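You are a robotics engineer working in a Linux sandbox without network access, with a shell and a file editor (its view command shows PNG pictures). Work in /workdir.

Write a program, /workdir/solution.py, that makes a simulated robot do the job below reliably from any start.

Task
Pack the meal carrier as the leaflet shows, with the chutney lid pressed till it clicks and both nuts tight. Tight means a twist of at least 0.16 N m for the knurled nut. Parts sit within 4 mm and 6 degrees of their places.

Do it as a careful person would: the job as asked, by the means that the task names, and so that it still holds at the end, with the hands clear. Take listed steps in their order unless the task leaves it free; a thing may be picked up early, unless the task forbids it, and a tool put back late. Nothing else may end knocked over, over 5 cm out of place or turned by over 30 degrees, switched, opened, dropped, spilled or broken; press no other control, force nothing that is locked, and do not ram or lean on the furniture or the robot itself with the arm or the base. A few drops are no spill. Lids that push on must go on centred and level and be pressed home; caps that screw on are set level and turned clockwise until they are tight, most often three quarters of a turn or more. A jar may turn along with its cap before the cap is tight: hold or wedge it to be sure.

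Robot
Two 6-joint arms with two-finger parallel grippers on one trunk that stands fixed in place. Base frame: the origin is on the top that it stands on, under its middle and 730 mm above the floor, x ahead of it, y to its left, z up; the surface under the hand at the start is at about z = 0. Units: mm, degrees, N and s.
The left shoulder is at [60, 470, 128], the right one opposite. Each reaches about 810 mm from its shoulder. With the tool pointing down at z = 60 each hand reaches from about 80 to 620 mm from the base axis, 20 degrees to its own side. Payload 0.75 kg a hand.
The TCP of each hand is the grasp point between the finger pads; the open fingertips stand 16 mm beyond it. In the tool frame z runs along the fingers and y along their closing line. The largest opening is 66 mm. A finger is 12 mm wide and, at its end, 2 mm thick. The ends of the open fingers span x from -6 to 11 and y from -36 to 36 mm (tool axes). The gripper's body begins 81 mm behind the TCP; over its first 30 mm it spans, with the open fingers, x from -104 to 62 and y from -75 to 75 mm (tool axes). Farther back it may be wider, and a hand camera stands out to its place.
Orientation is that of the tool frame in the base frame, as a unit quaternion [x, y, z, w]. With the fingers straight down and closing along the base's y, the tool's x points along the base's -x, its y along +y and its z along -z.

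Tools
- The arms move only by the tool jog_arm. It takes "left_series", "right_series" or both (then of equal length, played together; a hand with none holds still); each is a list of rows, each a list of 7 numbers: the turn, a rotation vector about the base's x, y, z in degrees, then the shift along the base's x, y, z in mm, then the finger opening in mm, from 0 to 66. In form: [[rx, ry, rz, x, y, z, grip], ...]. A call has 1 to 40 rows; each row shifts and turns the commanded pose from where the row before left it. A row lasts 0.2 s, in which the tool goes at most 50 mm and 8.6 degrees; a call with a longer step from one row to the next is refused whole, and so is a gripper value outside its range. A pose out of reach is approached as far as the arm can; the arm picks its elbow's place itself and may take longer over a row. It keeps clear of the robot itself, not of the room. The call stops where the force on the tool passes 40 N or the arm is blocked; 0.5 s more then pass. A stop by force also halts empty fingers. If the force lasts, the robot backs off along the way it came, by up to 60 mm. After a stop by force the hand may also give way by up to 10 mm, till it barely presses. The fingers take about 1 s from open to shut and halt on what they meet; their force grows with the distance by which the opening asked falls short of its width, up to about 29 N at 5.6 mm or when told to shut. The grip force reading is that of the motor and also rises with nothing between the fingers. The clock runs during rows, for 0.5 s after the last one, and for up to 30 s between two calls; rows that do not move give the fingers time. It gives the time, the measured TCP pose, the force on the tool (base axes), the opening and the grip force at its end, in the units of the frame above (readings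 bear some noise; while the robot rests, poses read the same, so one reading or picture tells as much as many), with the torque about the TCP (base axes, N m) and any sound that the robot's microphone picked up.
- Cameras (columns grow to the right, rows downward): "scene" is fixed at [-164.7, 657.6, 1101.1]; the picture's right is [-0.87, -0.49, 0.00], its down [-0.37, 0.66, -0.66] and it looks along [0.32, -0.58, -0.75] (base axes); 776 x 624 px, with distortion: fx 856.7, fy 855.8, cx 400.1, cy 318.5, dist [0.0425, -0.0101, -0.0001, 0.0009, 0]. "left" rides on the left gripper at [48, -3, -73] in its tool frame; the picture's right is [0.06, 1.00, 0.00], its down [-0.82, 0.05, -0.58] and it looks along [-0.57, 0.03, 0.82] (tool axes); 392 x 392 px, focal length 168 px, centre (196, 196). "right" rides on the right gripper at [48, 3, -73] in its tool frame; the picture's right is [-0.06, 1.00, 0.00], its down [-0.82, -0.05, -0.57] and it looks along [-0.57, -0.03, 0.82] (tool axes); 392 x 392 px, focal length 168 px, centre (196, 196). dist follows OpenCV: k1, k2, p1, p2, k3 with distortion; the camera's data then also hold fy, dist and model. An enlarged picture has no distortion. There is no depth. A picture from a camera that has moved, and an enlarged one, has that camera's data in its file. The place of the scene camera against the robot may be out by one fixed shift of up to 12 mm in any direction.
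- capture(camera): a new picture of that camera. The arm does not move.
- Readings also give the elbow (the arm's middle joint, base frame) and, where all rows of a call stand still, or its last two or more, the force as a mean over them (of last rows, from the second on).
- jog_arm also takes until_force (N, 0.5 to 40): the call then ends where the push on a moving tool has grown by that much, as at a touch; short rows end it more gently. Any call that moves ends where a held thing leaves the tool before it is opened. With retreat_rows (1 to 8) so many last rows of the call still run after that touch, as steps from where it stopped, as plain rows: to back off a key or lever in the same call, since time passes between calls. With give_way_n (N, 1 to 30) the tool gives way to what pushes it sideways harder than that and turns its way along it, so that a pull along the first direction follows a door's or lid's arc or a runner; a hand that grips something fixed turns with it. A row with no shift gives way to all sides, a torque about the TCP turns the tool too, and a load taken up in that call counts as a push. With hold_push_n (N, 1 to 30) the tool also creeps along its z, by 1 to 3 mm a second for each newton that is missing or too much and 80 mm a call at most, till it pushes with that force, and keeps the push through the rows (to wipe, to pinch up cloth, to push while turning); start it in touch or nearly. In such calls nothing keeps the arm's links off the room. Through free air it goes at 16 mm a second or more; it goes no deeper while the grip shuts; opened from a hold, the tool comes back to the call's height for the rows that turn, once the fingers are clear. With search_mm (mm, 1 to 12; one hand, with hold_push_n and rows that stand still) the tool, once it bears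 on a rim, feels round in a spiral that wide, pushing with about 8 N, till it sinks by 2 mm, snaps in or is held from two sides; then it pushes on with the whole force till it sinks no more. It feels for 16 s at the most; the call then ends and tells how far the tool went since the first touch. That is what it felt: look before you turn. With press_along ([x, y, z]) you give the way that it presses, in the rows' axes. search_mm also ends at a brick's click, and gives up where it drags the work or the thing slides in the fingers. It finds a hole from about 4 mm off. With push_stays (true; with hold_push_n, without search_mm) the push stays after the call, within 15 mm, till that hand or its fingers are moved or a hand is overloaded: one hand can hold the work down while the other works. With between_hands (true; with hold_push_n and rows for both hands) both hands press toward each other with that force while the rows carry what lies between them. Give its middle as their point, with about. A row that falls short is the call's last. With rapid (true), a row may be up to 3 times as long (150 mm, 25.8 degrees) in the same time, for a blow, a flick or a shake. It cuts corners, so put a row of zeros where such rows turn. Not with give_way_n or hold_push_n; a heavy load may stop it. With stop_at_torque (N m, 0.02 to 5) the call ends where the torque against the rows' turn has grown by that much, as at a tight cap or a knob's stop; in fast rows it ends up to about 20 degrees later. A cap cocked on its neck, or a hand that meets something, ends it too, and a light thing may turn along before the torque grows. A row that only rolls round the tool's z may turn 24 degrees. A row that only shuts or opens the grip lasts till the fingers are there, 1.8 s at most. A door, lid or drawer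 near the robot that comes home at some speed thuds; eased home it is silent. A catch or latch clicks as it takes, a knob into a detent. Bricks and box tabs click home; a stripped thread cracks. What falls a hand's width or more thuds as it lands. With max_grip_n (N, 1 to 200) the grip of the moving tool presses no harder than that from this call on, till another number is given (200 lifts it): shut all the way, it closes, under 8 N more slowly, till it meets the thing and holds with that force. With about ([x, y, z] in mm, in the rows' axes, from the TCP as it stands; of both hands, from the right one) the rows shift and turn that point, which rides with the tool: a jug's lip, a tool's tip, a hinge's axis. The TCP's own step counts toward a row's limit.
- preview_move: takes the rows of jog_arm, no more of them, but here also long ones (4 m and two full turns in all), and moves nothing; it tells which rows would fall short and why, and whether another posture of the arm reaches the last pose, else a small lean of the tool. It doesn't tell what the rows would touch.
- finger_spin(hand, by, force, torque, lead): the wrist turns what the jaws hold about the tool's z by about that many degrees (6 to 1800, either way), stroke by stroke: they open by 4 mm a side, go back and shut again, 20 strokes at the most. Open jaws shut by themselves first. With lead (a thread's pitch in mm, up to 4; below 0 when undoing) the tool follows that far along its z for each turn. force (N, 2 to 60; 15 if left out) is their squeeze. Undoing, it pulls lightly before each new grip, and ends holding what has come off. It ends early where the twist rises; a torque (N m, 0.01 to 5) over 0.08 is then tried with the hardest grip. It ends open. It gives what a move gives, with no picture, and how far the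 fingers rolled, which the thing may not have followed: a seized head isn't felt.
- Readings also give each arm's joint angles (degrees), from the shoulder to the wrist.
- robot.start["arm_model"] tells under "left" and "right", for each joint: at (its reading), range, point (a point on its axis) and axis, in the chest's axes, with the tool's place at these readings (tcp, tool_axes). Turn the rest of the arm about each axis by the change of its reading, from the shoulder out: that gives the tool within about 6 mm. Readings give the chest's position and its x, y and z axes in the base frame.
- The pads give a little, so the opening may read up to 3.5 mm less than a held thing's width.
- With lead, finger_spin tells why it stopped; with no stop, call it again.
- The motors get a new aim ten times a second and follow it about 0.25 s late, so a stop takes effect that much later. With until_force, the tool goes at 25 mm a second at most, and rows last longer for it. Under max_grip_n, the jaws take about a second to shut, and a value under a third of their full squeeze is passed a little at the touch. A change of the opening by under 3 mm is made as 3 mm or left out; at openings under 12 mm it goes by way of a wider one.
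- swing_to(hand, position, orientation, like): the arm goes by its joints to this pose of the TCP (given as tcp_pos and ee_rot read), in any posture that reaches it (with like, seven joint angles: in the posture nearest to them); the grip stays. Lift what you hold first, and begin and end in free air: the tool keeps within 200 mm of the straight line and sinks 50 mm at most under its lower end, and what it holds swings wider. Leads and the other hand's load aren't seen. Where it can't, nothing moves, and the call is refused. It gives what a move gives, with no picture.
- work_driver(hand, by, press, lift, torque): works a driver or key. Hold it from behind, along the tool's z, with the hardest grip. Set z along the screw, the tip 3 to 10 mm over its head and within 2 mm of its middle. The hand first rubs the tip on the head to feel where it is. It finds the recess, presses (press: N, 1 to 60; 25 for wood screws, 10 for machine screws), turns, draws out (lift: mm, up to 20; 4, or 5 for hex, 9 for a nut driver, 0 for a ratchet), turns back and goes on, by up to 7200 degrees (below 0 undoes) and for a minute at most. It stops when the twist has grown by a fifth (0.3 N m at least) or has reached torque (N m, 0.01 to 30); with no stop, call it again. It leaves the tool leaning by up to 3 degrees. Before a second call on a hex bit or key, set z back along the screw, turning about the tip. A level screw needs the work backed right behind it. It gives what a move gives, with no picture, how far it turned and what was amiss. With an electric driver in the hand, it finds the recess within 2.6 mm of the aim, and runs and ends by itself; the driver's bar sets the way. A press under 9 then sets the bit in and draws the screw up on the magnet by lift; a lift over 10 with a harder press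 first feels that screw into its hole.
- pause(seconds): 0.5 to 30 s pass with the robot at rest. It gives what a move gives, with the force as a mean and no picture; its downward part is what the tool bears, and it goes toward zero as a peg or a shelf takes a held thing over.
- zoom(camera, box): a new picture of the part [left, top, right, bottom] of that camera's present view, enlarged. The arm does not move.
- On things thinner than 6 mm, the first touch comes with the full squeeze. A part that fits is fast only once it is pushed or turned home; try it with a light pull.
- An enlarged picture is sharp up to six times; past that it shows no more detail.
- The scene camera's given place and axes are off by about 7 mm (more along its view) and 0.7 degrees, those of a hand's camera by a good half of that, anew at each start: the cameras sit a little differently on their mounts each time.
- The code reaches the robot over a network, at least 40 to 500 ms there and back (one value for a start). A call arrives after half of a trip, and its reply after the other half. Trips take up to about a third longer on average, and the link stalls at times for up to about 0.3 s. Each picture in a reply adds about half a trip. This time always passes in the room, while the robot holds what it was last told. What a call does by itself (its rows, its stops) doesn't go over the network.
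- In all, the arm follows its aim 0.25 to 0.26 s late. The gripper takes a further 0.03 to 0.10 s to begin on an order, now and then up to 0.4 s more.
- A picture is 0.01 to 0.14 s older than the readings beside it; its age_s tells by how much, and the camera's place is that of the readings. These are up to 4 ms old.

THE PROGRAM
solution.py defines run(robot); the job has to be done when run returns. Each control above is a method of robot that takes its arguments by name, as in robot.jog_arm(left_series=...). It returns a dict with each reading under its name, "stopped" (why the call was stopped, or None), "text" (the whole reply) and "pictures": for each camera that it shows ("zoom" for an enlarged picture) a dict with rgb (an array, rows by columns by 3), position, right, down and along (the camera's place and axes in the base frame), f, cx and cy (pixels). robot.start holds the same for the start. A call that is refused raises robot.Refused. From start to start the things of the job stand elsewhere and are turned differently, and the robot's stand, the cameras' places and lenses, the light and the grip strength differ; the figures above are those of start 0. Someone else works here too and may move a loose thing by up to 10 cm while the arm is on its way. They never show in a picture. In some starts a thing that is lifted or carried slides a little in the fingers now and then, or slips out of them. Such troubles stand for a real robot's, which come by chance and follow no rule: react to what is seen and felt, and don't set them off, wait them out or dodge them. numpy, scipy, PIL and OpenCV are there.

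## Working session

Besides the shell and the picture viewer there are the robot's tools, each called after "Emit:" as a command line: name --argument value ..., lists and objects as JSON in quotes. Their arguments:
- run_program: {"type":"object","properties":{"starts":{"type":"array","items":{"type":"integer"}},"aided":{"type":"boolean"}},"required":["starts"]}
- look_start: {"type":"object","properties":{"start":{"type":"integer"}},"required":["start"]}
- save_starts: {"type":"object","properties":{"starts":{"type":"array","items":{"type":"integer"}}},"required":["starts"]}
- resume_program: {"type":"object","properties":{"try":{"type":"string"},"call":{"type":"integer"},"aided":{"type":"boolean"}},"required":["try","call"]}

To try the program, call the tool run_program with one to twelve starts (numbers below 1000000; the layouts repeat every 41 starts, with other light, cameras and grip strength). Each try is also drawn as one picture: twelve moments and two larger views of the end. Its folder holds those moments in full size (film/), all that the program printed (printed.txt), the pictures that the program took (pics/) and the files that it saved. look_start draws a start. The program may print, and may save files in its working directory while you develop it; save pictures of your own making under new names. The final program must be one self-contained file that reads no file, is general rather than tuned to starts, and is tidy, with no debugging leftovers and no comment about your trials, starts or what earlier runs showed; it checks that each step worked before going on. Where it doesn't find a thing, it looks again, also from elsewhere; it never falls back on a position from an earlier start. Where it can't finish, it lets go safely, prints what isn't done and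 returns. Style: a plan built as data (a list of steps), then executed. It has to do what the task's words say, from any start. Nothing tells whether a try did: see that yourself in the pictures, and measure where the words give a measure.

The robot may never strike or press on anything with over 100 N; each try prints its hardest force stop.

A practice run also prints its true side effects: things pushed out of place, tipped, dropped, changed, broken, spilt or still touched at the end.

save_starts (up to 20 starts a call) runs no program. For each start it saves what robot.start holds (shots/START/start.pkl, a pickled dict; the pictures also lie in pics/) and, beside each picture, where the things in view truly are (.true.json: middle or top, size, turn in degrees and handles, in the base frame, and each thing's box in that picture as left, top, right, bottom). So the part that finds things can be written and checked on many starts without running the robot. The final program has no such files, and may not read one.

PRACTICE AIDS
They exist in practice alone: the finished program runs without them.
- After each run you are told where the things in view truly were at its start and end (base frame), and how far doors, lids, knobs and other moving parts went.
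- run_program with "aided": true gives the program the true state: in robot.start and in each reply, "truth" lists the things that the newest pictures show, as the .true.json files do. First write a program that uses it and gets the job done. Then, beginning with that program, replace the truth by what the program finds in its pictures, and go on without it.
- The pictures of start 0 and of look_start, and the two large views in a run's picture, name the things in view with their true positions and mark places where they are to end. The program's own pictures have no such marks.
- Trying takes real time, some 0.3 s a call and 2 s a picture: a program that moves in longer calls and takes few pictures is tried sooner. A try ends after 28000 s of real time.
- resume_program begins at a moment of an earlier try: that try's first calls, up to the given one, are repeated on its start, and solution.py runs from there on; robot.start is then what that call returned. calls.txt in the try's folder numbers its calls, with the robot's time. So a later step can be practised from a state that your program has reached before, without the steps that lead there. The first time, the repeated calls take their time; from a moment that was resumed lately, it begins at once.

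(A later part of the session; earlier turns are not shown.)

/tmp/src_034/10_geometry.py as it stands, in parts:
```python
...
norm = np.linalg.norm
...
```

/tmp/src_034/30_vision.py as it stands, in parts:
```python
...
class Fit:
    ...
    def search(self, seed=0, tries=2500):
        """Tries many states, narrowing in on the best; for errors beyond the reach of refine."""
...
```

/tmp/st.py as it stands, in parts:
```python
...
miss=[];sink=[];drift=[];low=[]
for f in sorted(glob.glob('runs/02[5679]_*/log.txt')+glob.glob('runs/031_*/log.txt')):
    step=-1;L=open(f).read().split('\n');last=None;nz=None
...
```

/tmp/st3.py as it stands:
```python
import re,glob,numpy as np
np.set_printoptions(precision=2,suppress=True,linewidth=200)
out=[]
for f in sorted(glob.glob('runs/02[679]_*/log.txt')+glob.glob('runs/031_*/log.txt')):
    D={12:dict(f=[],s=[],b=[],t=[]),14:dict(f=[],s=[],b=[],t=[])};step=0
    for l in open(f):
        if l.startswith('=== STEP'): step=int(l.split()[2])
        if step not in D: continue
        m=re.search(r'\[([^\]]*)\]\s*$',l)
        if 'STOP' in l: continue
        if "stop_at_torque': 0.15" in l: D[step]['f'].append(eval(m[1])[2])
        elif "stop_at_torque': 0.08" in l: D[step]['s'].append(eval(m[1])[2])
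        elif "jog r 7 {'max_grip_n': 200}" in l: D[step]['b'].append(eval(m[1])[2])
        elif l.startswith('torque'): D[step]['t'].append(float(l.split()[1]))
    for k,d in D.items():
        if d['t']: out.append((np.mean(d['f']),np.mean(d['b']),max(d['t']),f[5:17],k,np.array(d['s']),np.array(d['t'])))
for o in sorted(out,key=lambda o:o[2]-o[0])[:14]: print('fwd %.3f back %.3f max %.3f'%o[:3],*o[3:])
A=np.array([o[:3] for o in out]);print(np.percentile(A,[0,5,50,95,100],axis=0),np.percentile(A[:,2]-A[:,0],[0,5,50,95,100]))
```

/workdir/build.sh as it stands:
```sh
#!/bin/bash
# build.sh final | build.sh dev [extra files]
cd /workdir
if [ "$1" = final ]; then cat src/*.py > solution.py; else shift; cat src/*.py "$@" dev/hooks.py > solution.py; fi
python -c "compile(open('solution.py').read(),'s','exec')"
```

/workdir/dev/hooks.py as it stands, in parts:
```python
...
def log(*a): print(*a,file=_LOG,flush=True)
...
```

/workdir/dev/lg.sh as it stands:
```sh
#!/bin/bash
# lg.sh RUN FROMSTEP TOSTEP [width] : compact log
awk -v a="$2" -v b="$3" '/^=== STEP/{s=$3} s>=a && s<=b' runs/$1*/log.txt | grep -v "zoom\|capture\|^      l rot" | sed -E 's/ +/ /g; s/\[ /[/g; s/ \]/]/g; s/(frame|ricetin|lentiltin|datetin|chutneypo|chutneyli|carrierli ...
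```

Emit:
run_program --starts '[104,108,109,110,111,123,124,125,126,127]' --aided true

```text
start 104: the program ran to its end; ended at 1251 s after 681 calls; force stops 0; side effects: none; picture: runs/034_start104/film.png
truly, at the start (base frame, mm): meal carrier frame middle [357.0, -62.0, 84.0], turned -98.0 degrees; rice meal tin middle [241.0, 246.0, 25.0], turned -92.0 degrees; lentil meal tin middle [241.0, -356.0, 25.0], turned -91.0 degrees; date meal tin middle [391.0, 239.0, 25.0], turned -92.0 degrees; chutney pot middle [305.0, 108.0, 17.0], turned -92.0 degrees; meal carrier lid middle [375.0, -359.0, 12.0], turned -91.0 degrees; carrying handle middle [470.0, -346.0, 28.0], turned -91.0 degrees; carrier spoon middle [410.0, 98.0, 67.0], turned -92.0 degrees; chutney lid middle [205.0, 112.0, 12.0], turned -92.0 degrees; knurled nut middle [248.0, -222.0, 12.0], turned -91.0 degrees; knurled nut middle [348.0, -223.0, 12.0], turned -91.0 degrees; meal tin tray middle [314.0, 207.0, 17.0], turned -92.0 degrees; carrier parts tray middle [336.0, -323.0, 6.0], turned -91.0 degrees; meal carrier leaflet middle [624.0, -56.0, 133.0], turned -87.0 degrees
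truly, at the end (base frame, mm): meal carrier frame middle [229.0, -32.0, 84.0], turned 180.0 degrees; rice meal tin middle [228.0, -45.0, 26.0], turned 0.0 degrees; lentil meal tin middle [230.0, -44.0, 68.0], turned 179.0 degrees; date meal tin middle [228.0, -45.0, 110.0], turned 0.0 degrees; meal carrier lid middle [229.0, -44.0, 139.0], turned 0.0 degrees; carrying handle middle [228.0, -44.0, 171.0], turned 180.0 degrees; carrier spoon middle [230.0, 27.0, 68.0], turned 178.0 degrees; knurled nut middle [301.0, -46.0, 160.0], turned -144.0 degrees; knurled nut middle [157.0, -45.0, 160.0], turned 155.0 degrees; meal tin tray middle [314.0, 207.0, 17.0], turned -92.0 degrees; carrier parts tray middle [336.0, -323.0, 6.0], turned -91.0 degrees
The meal carrier is packed.
calls 681 pics 225 cpu 176

start 108: the program ran to its end; ended at 1115 s after 630 calls; force stops 0; side effects: none; picture: runs/034_start108/film.png
truly, at the start (base frame, mm): meal carrier frame middle [347.0, -65.0, 84.0], turned -101.0 degrees; rice meal tin middle [222.0, 240.0, 25.0], turned -81.0 degrees; lentil meal tin middle [241.0, -369.0, 25.0], turned -90.0 degrees; date meal tin middle [370.0, 264.0, 25.0], turned -81.0 degrees; chutney pot middle [312.0, 118.0, 17.0], turned -81.0 degrees; meal carrier lid middle [375.0, -369.0, 12.0], turned -90.0 degrees; carrying handle middle [469.0, -354.0, 28.0], turned -90.0 degrees; carrier spoon middle [417.0, 130.0, 67.0], turned -81.0 degrees; chutney lid middle [214.0, 102.0, 12.0], turned -81.0 degrees; knurled nut middle [245.0, -234.0, 12.0], turned -90.0 degrees; knurled nut middle [345.0, -234.0, 12.0], turned -90.0 degrees; meal tin tray middle [302.0, 217.0, 17.0], turned -81.0 degrees; carrier parts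 tray middle [335.0, -334.0, 6.0], turned -90.0 degrees; meal carrier leaflet middle [612.0, -62.0, 133.0], turned -92.0 degrees
truly, at the end (base frame, mm): meal carrier frame middle [235.0, -29.0, 84.0], turned 180.0 degrees; rice meal tin middle [234.0, -42.0, 26.0], turned -1.0 degrees; lentil meal tin middle [234.0, -43.0, 68.0], turned 180.0 degrees; date meal tin middle [235.0, -43.0, 110.0], turned 0.0 degrees; meal carrier lid middle [235.0, -43.0, 139.0], turned 0.0 degrees; carrying handle middle [234.0, -42.0, 171.0], turned 179.0 degrees; carrier spoon middle [236.0, 30.0, 68.0], turned -180.0 degrees; knurled nut middle [307.0, -43.0, 160.0], turned -145.0 degrees; knurled nut middle [163.0, -42.0, 160.0], turned -143.0 degrees; meal tin tray middle [301.0, 218.0, 17.0], turned -81.0 degrees; carrier parts tray middle [335.0, -334.0, 6.0], turned -90.0 degrees; meal carrier leaflet middle [612.0, -62.0, 133.0], turned -92.0 degrees
The meal carrier is packed.
calls 630 pics 209 cpu 180

start 109: the program ran to its end; ended at 1121 s after 618 calls; force stops 0; side effects: none; picture: runs/034_start109/film.png
truly, at the start (base frame, mm): meal carrier frame middle [355.0, -17.0, 84.0], turned -92.0 degrees; rice meal tin middle [265.0, 305.0, 25.0], turned -90.0 degrees; lentil meal tin middle [249.0, -322.0, 25.0], turned -90.0 degrees; date meal tin middle [415.0, 305.0, 25.0], turned -90.0 degrees; chutney pot middle [335.0, 170.0, 17.0], turned -90.0 degrees; meal carrier lid middle [383.0, -322.0, 12.0], turned -90.0 degrees; carrying handle middle [477.0, -307.0, 28.0], turned -90.0 degrees; carrier spoon middle [440.0, 165.0, 67.0], turned -90.0 degrees; chutney lid middle [235.0, 170.0, 12.0], turned -90.0 degrees; knurled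 nut middle [253.0, -187.0, 12.0], turned -90.0 degrees; knurled nut middle [353.0, -187.0, 12.0], turned -90.0 degrees; carrier parts tray middle [343.0, -287.0, 6.0], turned -90.0 degrees; meal carrier leaflet middle [615.0, 25.0, 133.0], turned -91.0 degrees; meal tin tray middle [340.0, 270.0, 17.0], turned -90.0 degrees
truly, at the end (base frame, mm): meal carrier frame middle [229.0, -28.0, 84.0], turned -178.0 degrees; rice meal tin middle [229.0, -40.0, 26.0], turned 2.0 degrees; lentil meal tin middle [229.0, -42.0, 68.0], turned -178.0 degrees; date meal tin middle [229.0, -41.0, 110.0], turned 2.0 degrees; meal carrier lid middle [229.0, -41.0, 139.0], turned 2.0 degrees; carrying handle middle [229.0, -42.0, 171.0], turned -178.0 degrees; carrier spoon middle [228.0, 31.0, 68.0], turned -178.0 degrees; knurled nut middle [157.0, -43.0, 160.0], turned -112.0 degrees; knurled nut middle [301.0, -39.0, 160.0], turned -110.0 degrees; carrier parts tray middle [343.0, -287.0, 6.0], turned -90.0 degrees; meal tin tray middle [340.0, 270.0, 17.0], turned -90.0 degrees; meal carrier leaflet middle [615.0, 25.0, 133.0], turned -91.0 degrees
The meal carrier is packed.
calls 618 pics 213 cpu 165

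start 110: the program ran to its end; ended at 1083 s after 639 calls; force stops 0; side effects: none; picture: runs/034_start110/film.png
truly, at the start (base frame, mm): meal carrier frame middle [370.0, -63.0, 84.0], turned -111.0 degrees; rice meal tin middle [265.0, 255.0, 25.0], turned -90.0 degrees; lentil meal tin middle [246.0, -375.0, 25.0], turned -90.0 degrees; date meal tin middle [415.0, 255.0, 25.0], turned -90.0 degrees; chutney pot middle [335.0, 120.0, 17.0], turned -90.0 degrees; meal carrier lid middle [380.0, -375.0, 12.0], turned -90.0 degrees; carrying handle middle [474.0, -360.0, 28.0], turned -90.0 degrees; carrier spoon middle [440.0, 115.0, 67.0], turned -90.0 degrees; chutney lid middle [235.0, 120.0, 12.0], turned -90.0 degrees; knurled nut middle [250.0, -240.0, 12.0], turned -90.0 degrees; knurled nut middle [350.0, -240.0, 12.0], turned -90.0 degrees; meal tin tray middle [340.0, 220.0, 17.0], turned -90.0 degrees; meal carrier leaflet middle [622.0, -49.0, 133.0], turned -92.0 degrees; carrier parts tray middle [340.0, -340.0, 6.0], turned -90.0 degrees
truly, at the end (base frame, mm): meal carrier frame middle [222.0, -28.0, 84.0], turned -179.0 degrees; rice meal tin middle [222.0, -41.0, 26.0], turned 1.0 degrees; lentil meal tin middle [222.0, -42.0, 68.0], turned -179.0 degrees; date meal tin middle [222.0, -41.0, 110.0], turned 1.0 degrees; meal carrier lid middle [223.0, -42.0, 139.0], turned 1.0 degrees; carrying handle middle [223.0, -41.0, 171.0], turned -179.0 degrees; carrier spoon middle [222.0, 30.0, 68.0], turned 178.0 degrees; knurled nut middle [295.0, -41.0, 160.0], turned -142.0 degrees; knurled nut middle [151.0, -43.0, 160.0], turned -166.0 degrees; meal tin tray middle [340.0, 220.0, 17.0], turned -90.0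 degrees; carrier parts tray middle [340.0, -340.0, 6.0], turned -90.0 degrees
The meal carrier is packed.
calls 639 pics 216 cpu 179

start 111: the program ran to its end; ended at 1314 s after 645 calls; force stops 0; side effects: none; picture: runs/034_start111/film.png
truly, at the start (base frame, mm): meal carrier frame middle [372.0, -59.0, 84.0], turned -112.0 degrees; rice meal tin middle [262.0, 245.0, 25.0], turned -92.0 degrees; lentil meal tin middle [246.0, -375.0, 25.0], turned -90.0 degrees; date meal tin middle [412.0, 241.0, 25.0], turned -92.0 degrees; chutney pot middle [328.0, 109.0, 17.0], turned -92.0 degrees; meal carrier lid middle [380.0, -375.0, 12.0], turned -90.0 degrees; carrying handle middle [474.0, -360.0, 28.0], turned -90.0 degrees; carrier spoon middle [433.0, 101.0, 67.0], turned -92.0 degrees; chutney lid middle [228.0, 111.0, 12.0], turned -92.0 degrees; knurled nut middle [250.0, -240.0, 12.0], turned -90.0 degrees; knurled nut middle [350.0, -240.0, 12.0], turned -90.0 degrees; carrier parts tray middle [340.0, -340.0, 6.0], turned -90.0 degrees; meal tin tray middle [336.0, 208.0, 17.0], turned -92.0 degrees; meal carrier leaflet middle [612.0, -77.0, 133.0], turned -89.0 degrees
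truly, at the end (base frame, mm): meal carrier frame middle [226.0, -32.0, 84.0], turned -180.0 degrees; rice meal tin middle [226.0, -45.0, 26.0], turned 0.0 degrees; lentil meal tin middle [226.0, -45.0, 68.0], turned 180.0 degrees; date meal tin middle [226.0, -45.0, 110.0], turned 0.0 degrees; meal carrier lid middle [226.0, -45.0, 139.0], turned 0.0 degrees; carrying handle middle [226.0, -45.0, 171.0], turned -180.0 degrees; carrier spoon middle [227.0, 27.0, 68.0], turned 178.0 degrees; knurled nut middle [154.0, -45.0, 160.0], turned -143.0 degrees; knurled nut middle [298.0, -45.0, 160.0], turned -142.0 degrees; meal tin tray middle [336.0, 208.0, 17.0], turned -92.0 degrees; carrier parts tray middle [340.0, -340.0, 6.0], turned -90.0 degrees; meal carrier leaflet middle [612.0, -77.0, 133.0], turned -89.0 degrees
The meal carrier is packed.
calls 645 pics 217 cpu 191

start 123: the program ran to its end; ended at 1069 s after 630 calls; force stops 0; side effects: none; picture: runs/034_start123/film.png
truly, at the start (base frame, mm): meal carrier frame middle [342.0, -67.0, 84.0], turned -83.0 degrees; rice meal tin middle [240.0, 235.0, 25.0], turned -90.0 degrees; lentil meal tin middle [238.0, -357.0, 25.0], turned -90.0 degrees; date meal tin middle [390.0, 236.0, 25.0], turned -90.0 degrees; chutney pot middle [311.0, 100.0, 17.0], turned -90.0 degrees; meal carrier lid middle [372.0, -356.0, 12.0], turned -90.0 degrees; carrying handle middle [466.0, -341.0, 28.0], turned -90.0 degrees; carrier spoon middle [416.0, 96.0, 67.0], turned -90.0 degrees; chutney lid middle [211.0, 100.0, 12.0], turned -90.0 degrees; knurled nut middle [241.0, -222.0, 12.0], turned -90.0 degrees; knurled nut middle [341.0, -222.0, 12.0], turned -90.0 degrees; meal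 tin tray middle [315.0, 200.0, 17.0], turned -90.0 degrees; carrier parts tray middle [332.0, -322.0, 6.0], turned -90.0 degrees; meal carrier leaflet middle [632.0, -39.0, 133.0], turned -90.0 degrees
truly, at the end (base frame, mm): meal carrier frame middle [224.0, -25.0, 84.0], turned -179.0 degrees; rice meal tin middle [224.0, -38.0, 26.0], turned 1.0 degrees; lentil meal tin middle [224.0, -38.0, 68.0], turned -180.0 degrees; date meal tin middle [224.0, -39.0, 110.0], turned 1.0 degrees; meal carrier lid middle [224.0, -39.0, 139.0], turned 0.0 degrees; carrying handle middle [224.0, -37.0, 171.0], turned -179.0 degrees; carrier spoon middle [223.0, 33.0, 68.0], turned -176.0 degrees; knurled nut middle [152.0, -40.0, 160.0], turned -141.0 degrees; knurled nut middle [296.0, -38.0, 160.0], turned 158.0 degrees; meal tin tray middle [315.0, 200.0, 17.0], turned -90.0 degrees; carrier parts tray middle [332.0, -322.0, 6.0], turned -90.0 degrees
The meal carrier is packed.
calls 630 pics 213 cpu 181

start 124: the program ran to its end; ended at 1251 s after 683 calls; force stops 0; side effects: none; picture: runs/034_start124/film.png
truly, at the start (base frame, mm): meal carrier frame middle [352.0, -36.0, 84.0], turned -86.0 degrees; rice meal tin middle [235.0, 251.0, 25.0], turned -90.0 degrees; lentil meal tin middle [237.0, -367.0, 25.0], turned -95.0 degrees; date meal tin middle [385.0, 250.0, 25.0], turned -90.0 degrees; chutney pot middle [304.0, 115.0, 17.0], turned -90.0 degrees; meal carrier lid middle [370.0, -380.0, 12.0], turned -95.0 degrees; carrying handle middle [465.0, -373.0, 28.0], turned -95.0 degrees; carrier spoon middle [409.0, 110.0, 67.0], turned -90.0 degrees; chutney lid middle [204.0, 116.0, 12.0], turned -90.0 degrees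; knurled nut middle [253.0, -233.0, 12.0], turned -95.0 degrees; knurled nut middle [353.0, -242.0, 12.0], turned -95.0 degrees; meal tin tray middle [310.0, 215.0, 17.0], turned -90.0 degrees; carrier parts tray middle [334.0, -341.0, 6.0], turned -95.0 degrees; meal carrier leaflet middle [626.0, -80.0, 133.0], turned -89.0 degrees
truly, at the end (base frame, mm): meal carrier frame middle [219.0, -30.0, 84.0], turned -180.0 degrees; rice meal tin middle [219.0, -43.0, 26.0], turned 0.0 degrees; lentil meal tin middle [219.0, -43.0, 68.0], turned -180.0 degrees; date meal tin middle [219.0, -44.0, 110.0], turned 0.0 degrees; meal carrier lid middle [218.0, -43.0, 139.0], turned 0.0 degrees; carrying handle middle [219.0, -42.0, 171.0], turned -180.0 degrees; carrier spoon middle [219.0, 28.0, 68.0], turned 178.0 degrees; knurled nut middle [291.0, -43.0, 160.0], turned -161.0 degrees; knurled nut middle [147.0, -43.0, 160.0], turned -158.0 degrees; meal tin tray middle [310.0, 215.0, 17.0], turned -90.0 degrees; carrier parts tray middle [334.0, -341.0, 6.0], turned -95.0 degrees
put on carrier lid: the right arm was stopped (stopped in row 6 (right hand): the held thing left the tool; the commanded pose is now the measured one)
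The meal carrier is packed.
calls 683 pics 224 cpu 182

start 125: the program ran to its end; ended at 1068 s after 644 calls; force stops 0; side effects: none; picture: runs/034_start125/film.png
truly, at the start (base frame, mm): meal carrier frame middle [339.0, -50.0, 84.0], turned -98.0 degrees; rice meal tin middle [248.0, 254.0, 25.0], turned -91.0 degrees; lentil meal tin middle [246.0, -359.0, 25.0], turned -92.0 degrees; date meal tin middle [398.0, 253.0, 25.0], turned -91.0 degrees; chutney pot middle [317.0, 118.0, 17.0], turned -91.0 degrees; meal carrier lid middle [380.0, -365.0, 12.0], turned -92.0 degrees; carrying handle middle [475.0, -353.0, 28.0], turned -92.0 degrees; carrier spoon middle [422.0, 112.0, 67.0], turned -91.0 degrees; chutney lid middle [217.0, 119.0, 12.0], turned -91.0 degrees; knurled nut middle [255.0, -225.0, 12.0], turned -92.0 degrees; knurled nut middle [355.0, -228.0, 12.0], turned -92.0 degrees; meal tin tray middle [323.0, 218.0, 17.0], turned -91.0 degrees; carrier parts tray middle [342.0, -328.0, 6.0], turned -92.0 degrees; meal carrier leaflet middle [623.0, -23.0, 133.0], turned -89.0 degrees
truly, at the end (base frame, mm): meal carrier frame middle [226.0, -29.0, 84.0], turned 179.0 degrees; rice meal tin middle [225.0, -42.0, 26.0], turned -1.0 degrees; lentil meal tin middle [226.0, -42.0, 68.0], turned 178.0 degrees; date meal tin middle [225.0, -42.0, 110.0], turned -1.0 degrees; meal carrier lid middle [226.0, -41.0, 139.0], turned -1.0 degrees; carrying handle middle [225.0, -42.0, 171.0], turned 178.0 degrees; carrier spoon middle [228.0, 29.0, 68.0], turned 176.0 degrees; knurled nut middle [297.0, -44.0, 160.0], turned -146.0 degrees; knurled nut middle [153.0, -40.0, 160.0], turned -149.0 degrees; meal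 tin tray middle [323.0, 218.0, 17.0], turned -91.0 degrees; carrier parts tray middle [342.0, -328.0, 6.0], turned -92.0 degrees
The meal carrier is packed.
calls 644 pics 221 cpu 180

start 126: the program ran to its end; ended at 1035 s after 608 calls; force stops 0; side effects: none; picture: runs/034_start126/film.png
truly, at the start (base frame, mm): meal carrier frame middle [353.0, -90.0, 84.0], turned -86.0 degrees; rice meal tin middle [265.0, 255.0, 25.0], turned -90.0 degrees; lentil meal tin middle [240.0, -371.0, 25.0], turned -92.0 degrees; date meal tin middle [415.0, 255.0, 25.0], turned -90.0 degrees; chutney pot middle [335.0, 120.0, 17.0], turned -90.0 degrees; meal carrier lid middle [374.0, -375.0, 12.0], turned -92.0 degrees; carrying handle middle [469.0, -364.0, 28.0], turned -92.0 degrees; carrier spoon middle [440.0, 115.0, 67.0], turned -90.0 degrees; chutney lid middle [235.0, 120.0, 12.0], turned -90.0 degrees; knurled nut middle [249.0, -236.0, 12.0], turned -92.0 degrees; knurled nut middle [349.0, -239.0, 12.0], turned -92.0 degrees; carrier parts tray middle [335.0, -339.0, 6.0], turned -92.0 degrees; meal tin tray middle [340.0, 220.0, 17.0], turned -90.0 degrees; meal carrier leaflet middle [611.0, -88.0, 133.0], turned -90.0 degrees
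truly, at the end (base frame, mm): meal carrier frame middle [238.0, -34.0, 84.0], turned 179.0 degrees; rice meal tin middle [237.0, -47.0, 26.0], turned -1.0 degrees; lentil meal tin middle [237.0, -47.0, 68.0], turned 179.0 degrees; date meal tin middle [236.0, -47.0, 110.0], turned -1.0 degrees; meal carrier lid middle [239.0, -48.0, 139.0], turned -1.0 degrees; carrying handle middle [238.0, -48.0, 171.0], turned 179.0 degrees; carrier spoon middle [236.0, 25.0, 68.0], turned 180.0 degrees; knurled nut middle [309.0, -49.0, 160.0], turned -143.0 degrees; knurled nut middle [165.0, -47.0, 160.0], turned -145.0 degrees; meal tin tray middle [340.0, 220.0, 17.0], turned -90.0 degrees; carrier parts tray middle [335.0, -339.0, 6.0], turned -92.0 degrees; meal carrier leaflet middle [611.0, -88.0, 133.0], turned -90.0 degrees
The meal carrier is packed.
calls 608 pics 210 cpu 171

start 127: the program ran to its end; ended at 1200 s after 705 calls; force stops 0; side effects: none; picture: runs/034_start127/film.png
truly, at the start (base frame, mm): meal carrier frame middle [363.0, -64.0, 84.0], turned -66.0 degrees; rice meal tin middle [256.0, 250.0, 25.0], turned -95.0 degrees; lentil meal tin middle [229.0, -375.0, 25.0], turned -92.0 degrees; date meal tin middle [406.0, 238.0, 25.0], turned -95.0 degrees; chutney pot middle [315.0, 110.0, 17.0], turned -95.0 degrees; meal carrier lid middle [363.0, -378.0, 12.0], turned -92.0 degrees; carrying handle middle [458.0, -366.0, 28.0], turned -92.0 degrees; carrier spoon middle [419.0, 96.0, 67.0], turned -95.0 degrees; chutney lid middle [215.0, 118.0, 12.0], turned -95.0 degrees; knurled nut middle [237.0, -240.0, 12.0], turned -92.0 degrees; knurled nut middle [337.0, -242.0, 12.0], turned -92.0 degrees; meal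 tin tray middle [328.0, 209.0, 17.0], turned -95.0 degrees; meal carrier leaflet middle [625.0, -21.0, 133.0], turned -87.0 degrees; carrier parts tray middle [324.0, -342.0, 6.0], turned -92.0 degrees
truly, at the end (base frame, mm): meal carrier frame middle [232.0, -39.0, 84.0], turned -179.0 degrees; rice meal tin middle [232.0, -52.0, 26.0], turned 1.0 degrees; lentil meal tin middle [233.0, -51.0, 68.0], turned -179.0 degrees; date meal tin middle [231.0, -52.0, 110.0], turned 1.0 degrees; meal carrier lid middle [232.0, -51.0, 139.0], turned 1.0 degrees; carrying handle middle [232.0, -51.0, 171.0], turned 1.0 degrees; carrier spoon middle [231.0, 20.0, 68.0], turned -180.0 degrees; knurled nut middle [160.0, -53.0, 160.0], turned -157.0 degrees; knurled nut middle [304.0, -51.0, 160.0], turned -168.0 degrees; meal tin tray middle [328.0, 209.0, 17.0], turned -95.0 degrees; carrier parts tray middle [325.0, -342.0, 6.0], turned -92.0 degrees; meal carrier leaflet middle [625.0, -21.0, 133.0], turned -87.0 degrees
put on handle: the right arm was stopped (stopped in row 7 (right hand): the held thing left the tool; the commanded pose is now the measured one)
put on spoon: the spoon does not sit in its place
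The meal carrier is packed.
calls 705 pics 229 cpu 201
```

```bash
cd /workdir; sed -i "s#glob.glob('runs/02\[679\]_\*/log.txt')+glob.glob('runs/031_\*/log.txt')#glob.glob('runs/034_*/log.txt')#; s/\[:14\]/[:20]/" /tmp/st3.py && python /tmp/st3.py; sed -i "s#glob.glob('runs/02\[5679\]_\*/log.txt')+glob.glob('runs/031_\*/log.txt')#glob.glob('runs/034_*/log.txt')#; s/nz+3.5/nz+5.5/" /tmp/st.py; python /tmp/st.py | head -4; dev/lg.sh 034_start127 15 15 170 | grep -v "^ #"| sed -E 's/\|.*(l:spoon[^ ]*).*/\1/' 
```

```text
fwd 0.033 back -0.011 max 0.273 034_start127 12 [0.04] [0.11 0.15 0.17 0.21 0.22 0.27 0.27]
fwd 0.031 back 0.002 max 0.273 034_start125 12 [0.03] [0.16 0.18 0.23 0.25 0.26 0.27]
fwd 0.041 back -0.001 max 0.287 034_start108 14 [0.03] [0.14 0.19 0.23 0.25 0.27 0.29]
fwd 0.039 back 0.002 max 0.287 034_start123 12 [0.06] [0.2  0.22 0.25 0.29]
fwd 0.029 back 0.005 max 0.277 034_start111 14 [0.05] [0.13 0.15 0.2  0.22 0.26 0.26 0.28]
fwd 0.029 back -0.008 max 0.277 034_start124 12 [0.06 0.03] [0.16 0.19 0.22 0.26 0.28]
fwd 0.025 back -0.001 max 0.273 034_start123 14 [] [0.17 0.2  0.21 0.25 0.27]
fwd 0.038 back -0.001 max 0.287 034_start124 14 [0.04] [0.14 0.18 0.13 0.16 0.18 0.21 0.26 0.29]
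fwd 0.028 back -0.002 max 0.280 034_start111 12 [0.04] [0.18 0.17 0.2  0.25 0.28]
fwd 0.036 back -0.006 max 0.290 034_start108 12 [0.01] [0.19 0.21 0.25 0.26 0.25 0.29]
fwd 0.028 back -0.010 max 0.290 034_start110 12 [-0.01] [0.16 0.18 0.21 0.24 0.26 0.29]
fwd 0.029 back -0.002 max 0.293 034_start104 14 [0.06] [0.15 0.2  0.21 0.23 0.2  0.22 0.17 0.14 0.13 0.23 0.26 0.27 0.29]
fwd 0.019 back 0.005 max 0.283 034_start104 12 [0.06] [0.14 0.17 0.22 0.22 0.27 0.28]
fwd 0.033 back -0.002 max 0.303 034_start126 12 [0.03 0.1 ] [0.14 0.17 0.19 0.27 0.3 ]
fwd 0.024 back 0.001 max 0.297 034_start109 14 [0.1] [0.19 0.21 0.24 0.25 0.3 ]
fwd 0.011 back 0.004 max 0.287 034_start110 14 [0.04] [0.14 0.15 0.18 0.18 0.13 0.12 0.11 0.21 0.22 0.26 0.29]
fwd 0.024 back -0.003 max 0.300 034_start125 14 [0.11] [0.19 0.22 0.24 0.27 0.26 0.3 ]
fwd 0.029 back 0.007 max 0.313 034_start126 14 [0.04 0.11] [0.19 0.2  0.27 0.26 0.31]
fwd 0.021 back 0.007 max 0.310 034_start109 12 [0.01] [0.15 0.16 0.21 0.25 0.31]
fwd 0.020 back 0.006 max 0.347 034_start127 14 [] [0.08 0.12 0.12 0.19 0.21 0.26 0.27 0.35]
[[ 0.01 -0.01  0.27]
 [ 0.02 -0.01  0.27]
 [ 0.03 -0.    0.29]
 [ 0.04  0.01  0.31]
 [ 0.04  0.01  0.35]] [0.24 0.24 0.26 0.29 0.33]
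122 [-4.5 -2.  -1.8 -0.9  0.1  1.3  1.9  2.6  3.9]
sink 782 [-4.4 -3.6 -2.  -1.1 -0.2  0.2  0.7  1.5  2.   2.4  2.5]
drift 782 [0.  0.  0.1 0.1 0.4 0.7 1.1 1.7 2.5 2.9 3.4]
clear 782 [ 2.6  3.5  4.3  5.6  8.3 10.  10.9 12.3 13.  13.2 13.8]
=== STEP 15 put on spoon from call 647 cpu 191 wall 2028 rss 319
grip spoon [412.5 85.6 129.] tilt [0. 0.] yaw 85.3 crowding 0.00 effort 0.79
locate spoon True l:spoon.59/139 l:spoonstan.89/83 rot [0. -0.3 -0.6] mm [-0.2 1.8 0.7] at [412.5 90.4 4.7] tilt [-0.3 -0.] yaw -95.3
reach 5 calls within 2 miss [-0. -0.5 0.4 -1.] lean 0.7
locate spoon True l:spoon.64/181 l:spoonstan.90/115 rot [-0.4 0.1 -0.6] mm [0.1 -0.4 0.6] at [412.6 90. 5.3] tilt [-0.3 0.4] yaw -95.9
reach 3 calls within 1.2 miss [0.1 0.8 -0.7 -1.5] lean 0.5
locate spoon True l:spoon.74/177 l:spoonstan.91/108 rot [-0.2 -0.1 -0.7] mm [-0. -0.3 0.9] at [412.6 89.7 6.2] tilt [-0.3 0.6] yaw -96.6
reach 0 calls within 1.2 miss [-0.8 0.6 -0.6 -0.6] lean 0.3
watch spoon [-1.2 -70.9 122.6] tilt [-0.1 0.1] yaw 0.5 | r:fr.87/290 r:ri.85/201 r:le.91/198 r:da.85/215 r:lid.83/209 r:ha.91/290 r:firstnut.79/66 r:secondnut.91/66 r:spo
 truth [-1. -71.6 122.] tilt 0 yaw 1.0
reach 4 calls within 1.08 miss [-0. -0. 0.8 3.] lean 0.5
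watch spoon [-0.1 -72.1 47.3] tilt [-0.7 0.4] yaw 0.5 | r:fr.89/369 r:ri.85/244 r:le.89/249 r:da.79/264 r:lid.89/261 r:ha.91/350 r:firstnut.85/80 r:secondnut.94/83 r:spoo
 truth [-1. -72.6 46.] tilt 1 yaw 0.0
watch spoon [-0.7 -73.4 33.1] tilt [-0.3 0.1] yaw 0.8 | r:fr.89/379 r:ri.89/248 r:le.89/257 r:da.77/267 r:lid.88/272 r:ha.92/345 r:firstnut.86/82 r:secondnut.95/83 r:spoo
 truth [-1. -73.6 32.] tilt 1 yaw 0.0
reach 5 calls within 0.8 miss [-0.2 -0.2 -0.6 -0.5] lean 0.6
watch spoon [-0.3 -73.3 22.3] tilt [-0.7 -0.2] yaw -0.1 | r:fr.89/377 r:ri.88/248 r:le.90/257 r:da.79/265 r:lid.88/273 r:ha.94/340 r:firstnut.88/82 r:secondnut.96/83 r:sp
 truth [-1. -73.6 22.] tilt 1 yaw -1.0
reach 5 calls within 0.8 miss [-0.3 -0.2 0.4 0.6] lean 0.8
watch spoon [0.4 -73. 17.3] tilt [-0.9 -0.1] yaw 0.1 | r:fr.90/375 r:ri.90/248 r:le.90/259 r:da.81/266 r:lid.88/266 r:ha.94/335 r:firstnut.86/82 r:secondnut.95/83 r:spoon
 truth [-1. -73.6 17.] tilt 1 yaw 0.0
reach 4 calls within 0.8 miss [0. -0.6 0.5 -0.4] lean 0.9
watch spoon [0.1 -71.9 9.8] tilt [-1. -0.4] yaw 0.1 | r:fr.90/373 r:ri.88/248 r:le.90/260 r:da.81/266 r:lid.89/257 r:ha.96/320 r:firstnut.87/82 r:secondnut.95/83 r:spoon.
 truth [-1. -72.6 10.] tilt 1 yaw 0.0
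watch spoon [-0.2 -68.2 4.7] tilt [-0.2 -2.] yaw 0.3 | r:fr.91/373 r:ri.89/249 r:le.92/258 r:da.84/266 r:lid.88/274 r:ha.91/365 r:firstnut.86/82 r:secondnut.94/83 r:spoon
 truth [-0. -72.6 5.] tilt 0 yaw -1.0
TROUBLE Trouble('the spoon does not sit in its place')
RECOVER
watch spoon [-0.1 -71. 5.] tilt [-0.2 -0.2] yaw 0.2 | r:fr.88/375 r:ri.87/246 r:le.94/260 r:da.84/270 r:lid.88/272 r:ha.92/365 r:firstnut.86/82 r:secondnut.94/83 r:spoon.
 truth [-0. -72.6 5.] tilt 0 yaw -1.0
```

```bash
cd /workdir && cat > /tmp/st4.py <<'E'
import re,glob,numpy as np,sys
for f in sorted(sum((glob.glob(f'runs/{r}_*/log.txt') for r in sys.argv[1:]),[])):
    D={};F={}
    for l in open(f):
        if l.startswith('=== STEP'): step=int(l.split()[2]);D.setdefault(step,[]);F.setdefault(step,[0])
        if l.startswith('watch'):
            v=[np.array(x.split(),float) for x in re.findall(r'\[([^\]]*)\]',l)];D[step].append((v[0][2],np.hypot(*v[1])))
        m=re.search(r' F \[([^\]]*)\]',l)
        if m: F[step].append(np.linalg.norm(eval(m[1])))
    s=''
    for k,d in D.items():
        if k in(3,4,5,6,7,9,10,11,13,15):
            ups=sum(b[0]>a[0]+2 for a,b in zip(d[2:],d[3:]) )
            s+=' %d:%2d%s%s'%(k,len(d),'^'*ups or ' ','(%.0f°)'%max(t for z,t in d[2:]) if max(t for z,t in d[2:])>4.5 else '')
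    print(f[5:17],s,'| F',[(k,round(max(v))) for k,v in F.items() if max(v)>16 and k!=8])
E
python /tmp/st4.py 031 034
```

```text
031_start102  3: 9  4: 9  5: 8  6: 6  7: 5  9: 7  10: 6  11: 5  13: 5  15: 7  | F []
031_start103  3:13^ 4: 8  5: 8  6: 6  7: 5  9: 7  10: 6  11: 5  13: 5  15: 8  | F []
031_start104  3: 9  4: 8  5: 8  6: 5  7: 8^(8°) 9: 7  10: 6  11: 5  | F [(12, 30)]
031_start105  3:13^ 4: 9  5: 8  6: 5  7: 5  9: 7  10: 6  11: 5  13: 5  15: 7  | F []
031_start106  3: 9  4: 8  5: 8  6: 6  7: 5  9: 7  10: 6  11: 5  13: 5  15: 7  | F []
031_start107  3: 9  4: 8  5: 8  6: 6  7: 5  9: 7  10: 6  11: 5  13: 5  15: 7  | F []
031_start43/  3:11^ 4: 9  5: 8  6: 6  7: 6  9: 7  10: 6  11: 5  13: 6  15: 7  | F []
031_start47/  3: 9  4: 8  5: 8  6: 6  7: 5  9: 7  10: 6  11: 5  13: 5  15: 7  | F []
031_start64/  3: 9  4: 8  5: 8  6: 6  7: 6  9: 7  10: 6  11: 6  13: 5  15: 7  | F []
031_start70/  3: 9  4: 9  5: 7  6: 5  7: 6  9: 7  10: 6  11: 5  13: 6  15: 7  | F []
034_start104  3:12^ 4: 9  5: 8  6: 6  7: 5  9: 7  10: 6  11: 5  13: 5  15: 7  | F []
034_start108  3: 9  4: 8  5: 8  6: 6  7: 5  9: 7  10: 6  11: 5  13: 5  15: 7  | F []
034_start109  3: 9  4: 9  5: 8  6: 5  7: 5  9: 7  10: 7  11: 5  13: 5  15: 7  | F []
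034_start110  3: 9  4: 9  5: 7  6: 6  7: 5  9: 7  10: 6  11: 5  13: 5  15: 7  | F []
034_start111  3: 9  4: 8  5: 8  6: 6  7: 6  9: 7  10: 6  11: 6  13: 5  15: 7  | F []
034_start123  3: 9  4: 8  5: 8  6: 6  7: 5  9: 7  10: 7  11: 5  13: 5  15: 7  | F []
034_start124  3: 9  4:10  5: 8  6: 6  7: 5  9: 7  10: 6  11: 5  13: 5  15: 7  | F []
034_start125  3:13^ 4: 8  5: 7  6: 7  7: 6  9: 7  10: 6  11: 5  13: 5  15: 8  | F []
034_start126  3: 9  4: 8  5: 7  6: 5  7: 5  9: 7  10: 6  11: 5  13: 5  15: 7  | F []
034_start127  3: 9  4: 8  5: 7  6: 6  7: 5  9: 7  10: 6  11: 5  13: 5  15: 8  | F []
```

```bash
cd /workdir && for r in 031_start103 034_start104 034_start125; do dev/lg.sh $r 3 3 170 | grep -v "^ #"| sed -E 's/\|.*//' | grep -v "locate\|^grip" | tail -n +4 | paste -sd' ' | sed 's/watch rice tin/\nW/g' | cut -c1-190; echo; done;  dev/lg.sh 031_start104 7 7 170 | grep -v "^ #"| sed -E 's/\|.*//' | paste -sd' ' | sed 's/watch/\nW/g' | cut -c1-230
```

```text
reach 0 calls within 1.2 miss [0.1 0.6 -0.6 0.4] lean 0.1 
W [-2.8 1.5 169.7] tilt [0.4 4.] yaw 179.4   truth [-3. 2.4 165.] tilt 4 yaw -180.0 reach 0 calls within 0.6 miss [-0.1 -0.4 0. 0.2] lean 1.1 
W [-0.3 -1.5 143.3] tilt [-0.2 0.8] yaw -179.8   truth [-1. -0.6 142.] tilt 1 yaw -179.0 reach 3 calls within 0.6 miss [0.1 0. -0.3 2.1] lean 0.6 
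W [0.1 -0.7 141.2] tilt [-0.2 0.7] yaw 179.9   truth [0. 0.4 140.] tilt 1 yaw -180.0 
W [0.8 -1.8 124.] tilt [-0.3 1.] yaw 179.8   truth [0. -0.6 122.] tilt 1 yaw -180.0 reach 1 calls within 0.8 miss [0.3 0.5 -0.2 -0.6] lean 0.6 
W [1.2 -1.7 112.1] tilt [-0.2 0.9] yaw 179.8   truth [1. -0.6 111.] tilt 1 yaw -180.0 reach 2 calls within 0.8 miss [-0.4 -0.2 0.1 -1.] lean 0.4 
W [0.9 -2. 77.8] tilt [0.1 0.1] yaw 179.9   truth [1. -1.6 78.] tilt 1 yaw -180.0 reach 1 calls within 0.8 miss [-0.2 0.3 -0.7 -0.6] lean 0.3 
W [0.8 -1.2 42.4] tilt [0.4 -0.9] yaw 179.9   truth [1. -1.6 42.] tilt 0 yaw -180.0 reach 3 calls within 0.8 miss [0.2 -0.4 0.4 -0.2] lean 1.9 
W [-0.3 -0.6 13.9] tilt [1.2 -1.9] yaw 180.0   truth [0. -1.6 11.] tilt 2 yaw -180.0 
W [-0.8 1.6 45.1] tilt [1. -1.3] yaw 179.9   truth [-1. 1.4 43.] tilt 1 yaw -180.0 reach 3 calls within 0.8 miss [0.1 -0.1 -0.3 -1.] lean 0.2 
W [0.1 -0.1 45.8] tilt [0.2 0.] yaw 179.9   truth [0. 0.4 46.] tilt 1 yaw -180.0 reach 0 calls within 0.5 miss [0.1 0.2 -0.1 -0.] lean 0.2 
W [0.9 -1. 8.8] tilt [0.1 -0.1] yaw 179.8   truth [1. -1.6 8.] tilt 1 yaw -180.0 reach 1 calls within 0.8 miss [0.2 0.2 0. -0.3] lean 0.4 
W [0.2 -0.9 4.8] tilt [-0.1 -0.6] yaw 179.9   truth [0. -0.6 5.] tilt 0 yaw -180.0 
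W [0.2 -0.4 5.2] tilt [-0. -0.1] yaw 179.8   truth [0. -0.6 5.] tilt 0 yaw -180.0

reach 0 calls within 1.2 miss [0.1 -0.8 -0.4 0.4] lean 0.1 
W [0.4 -1.7 168.5] tilt [0.4 3.9] yaw 178.8   truth [1. 0.4 164.] tilt 4 yaw 179.0 reach 6 calls within 0.6 miss [0. -0.2 -0.1 0.8] lean 1.3 
W [-0.1 -0.7 142.7] tilt [-0.6 1.4] yaw 180.0   truth [0. 0.4 140.] tilt 2 yaw -180.0 
W [-0.6 -0.1 126.6] tilt [-0.4 1.3] yaw 179.9   truth [-1. 1.4 125.] tilt 2 yaw -180.0 reach 1 calls within 0.8 miss [-0.4 -0.1 -0. 0.2] lean 1.5 
W [0.3 -1.8 109.3] tilt [-0.7 1.6] yaw -179.7   truth [0. -0.6 107.] tilt 2 yaw -179.0 reach 1 calls within 0.8 miss [0.3 0. 0.3 0.1] lean 0.2 
W [0.8 -0.5 77.1] tilt [0.1 -0.1] yaw 179.7   truth [1. -0.6 77.] tilt 0 yaw -180.0 reach 2 calls within 0.8 miss [-0. 0.2 0.2 -0.4] lean 0.4 
W [0.4 -1.1 43.] tilt [0.4 -1.3] yaw 179.9   truth [1. -1.6 42.] tilt 1 yaw -180.0 
W [0. -0.4 80.4] tilt [0.1 -0.] yaw 180.0   truth [0.2 0.4 80.] tilt 0 yaw -180.0 reach 0 calls within 0.8 miss [0. 0.1 -0.4 -0.] lean 0.1 
W [-0. -0.4 80.4] tilt [0.1 -0.1] yaw 179.9   truth [0.2 0.4 80.] tilt 0 yaw -180.0 reach 0 calls within 0.5 miss [0.1 0.1 -0.5 -0.] lean 0.1 
W [0.1 -1.5 38.2] tilt [0. -0.2] yaw 180.0   truth [0.2 -1.6 38.] tilt 0 yaw -180.0 reach 5 calls within 0.8 miss [-0.2 -0.1 0.6 -0.5] lean 0.9 
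W [1.1 -0.7 9.8] tilt [-0.2 -0.9] yaw -179.9   truth [1.2 -0.6 9.] tilt 0 yaw -180.0 reach 1 calls within 0.8 miss [-0.1 0.5 0.5 -0.6] lean 1.2 
W [0.1 0.3 7.4] tilt [0.2 -1.2] yaw -179.8   truth [0.2 -0.6 7.] tilt 1 yaw -180.0 
W [0.4 0.3 5.3] tilt [-0. -0.] yaw -179.7   truth [0.2 0.4 5.] tilt 0 yaw -180.0

reach 0 calls within 1.2 miss [-0.2 -0.1 1.2 -0.2] lean 0.9 
W [-6.6 -0.2 169.4] tilt [-0.5 4.4] yaw -177.1   truth [-6.3 2.3 165.] tilt 5 yaw -177.0 reach 7 calls within 0.6 miss [0. 0.3 -1.2 0.8] lean 1.1 
W [1. -1.8 142.2] tilt [-0.3 1.1] yaw 179.8   truth [1.8 -0.6 141.] tilt 1 yaw -180.0 reach 1 calls within 0.6 miss [-0.2 -0.1 -0.1 0.8] lean 0.8 
W [-0.2 -0.5 142.7] tilt [-0.1 0.9] yaw -179.8   truth [-0.2 0.4 142.] tilt 1 yaw -179.0 
W [-0.2 -1.8 126.6] tilt [-0. 1.] yaw -179.9   truth [0.8 -0.6 126.] tilt 1 yaw -179.0 reach 1 calls within 0.8 miss [0.3 -0.2 0.1 -0.7] lean 0.6 
W [-0.3 0.3 114.3] tilt [0.2 0.3] yaw 179.8   truth [-0.3 1.4 114.] tilt 1 yaw -180.0 reach 0 calls within 0.8 miss [0.3 -0.2 0.5 0.] lean 0.4 
W [0.5 -1.5 75.7] tilt [0.3 0.1] yaw 179.8   truth [0.8 -0.6 75.] tilt 0 yaw -180.0 reach 2 calls within 0.8 miss [0. -0.1 0.4 -0.3] lean 0.6 
W [0.6 -1.1 43.4] tilt [0.5 -0.8] yaw 180.0   truth [1. -0.6 43.] tilt 1 yaw -180.0 
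W [0.8 0.2 79.6] tilt [0.1 -0.3] yaw 179.7   truth [1. 0.4 80.] tilt 0 yaw -180.0 reach 1 calls within 0.8 miss [-0. 0.1 0.2 -0.3] lean 0.5 
W [0.2 0.6 79.8] tilt [0.3 -0.3] yaw 180.0   truth [1. 0.4 80.] tilt 0 yaw -180.0 reach 4 calls within 0.5 miss [0.2 0. 0.3 -0.7] lean 0.7 
W [-0. -1.4 38.5] tilt [1. -0.5] yaw 180.0   truth [1. -1.6 37.] tilt 1 yaw -180.0 reach 1 calls within 0.8 miss [0.2 0.1 0.3 -0.8] lean 1.4 
W [0.4 -1.1 9.1] tilt [1.2 -1.] yaw 179.9   truth [1. -1.6 8.] tilt 1 yaw -180.0 reach 2 calls within 0.8 miss [-0.3 0.4 0.3 -1.1] lean 0.2 
W [0.5 -1. 3.7] tilt [-0. -0.2] yaw -179.8   truth [1. -0.6 5.] tilt 0 yaw -180.0 
W [0.5 0.3 5.2] tilt [0. 0.] yaw -179.8   truth [1. -0.6 5.] tilt 0 yaw -180.0

=== STEP 7 put on chutney lid from call 203 cpu 103 wall 907 rss 315 grip chutney lid [211.5 117.7 27.8] tilt [-9.8 -17.] yaw 60.0 crowding 0.00 effort 0.76 locate chutney lid True l:cap.97/203 rot [0. 0. -0.1] mm [1.2 -0.7 1.8] a
W chutney lid [0.7 3.9 172.2] tilt [0.3 2.1] yaw 89.7   truth [0.3 3.4 171.] tilt 2 yaw 118.0 reach 2 calls within 0.6 miss [0.1 -0. -0.1 1.1] lean 0.4 
W chutney lid [0.2 -0.3 123.1] tilt [-0.2 0.1] yaw 90.1   truth [0.2 -0.6 123.] tilt 0 yaw 118.0 
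W chutney lid [0.4 -2.1 116.6] tilt [-0.5 6.6] yaw 90.0   truth [0.2 -1.6 114.] tilt 8 yaw 120.0 
W chutney lid [0. -2.3 127.2] tilt [-0.7 8.2] yaw 90.0   truth [0.2 -1.6 124.] tilt 8 yaw 120.0 reach 1 calls within 0.8 miss [-0.3 0.5 -0.4 0.7] lean 0.5 
W chutney lid [0.7 -0.4 126.4] tilt [0. 0.5] yaw 90.3   truth [1.2 -0.6 126.] tilt 0 yaw 120.0 reach 5 calls within 0.5 miss [-0.1 -0.3 0.3 -0.6] lean 0.3 
W chutney lid [1.4 -2.5 117.4] tilt [0.2 0.5] yaw 90.0   truth [1.2 -2.6 117.] tilt 1 yaw 120.0 reach 3 calls within 0.8 miss [0.1 0.3 0.2 -1.8] lean 0.7 
W chutney lid [0.2 2.3 114.9] tilt [0.5 -1.1] yaw 89.8   truth [0.3 2.4 115.] tilt 1 yaw 120.0 
W chutney lid [0.2 2.1 115.] tilt [-0.2 0.] yaw 89.8   truth [0.3 2.4 115.] tilt 0 yaw 120.0
```

```bash
cd /workdir && ./build.sh final && cp solution.py /tmp/solution_034.py && ./build.sh dev
```

```text
(no output)
```

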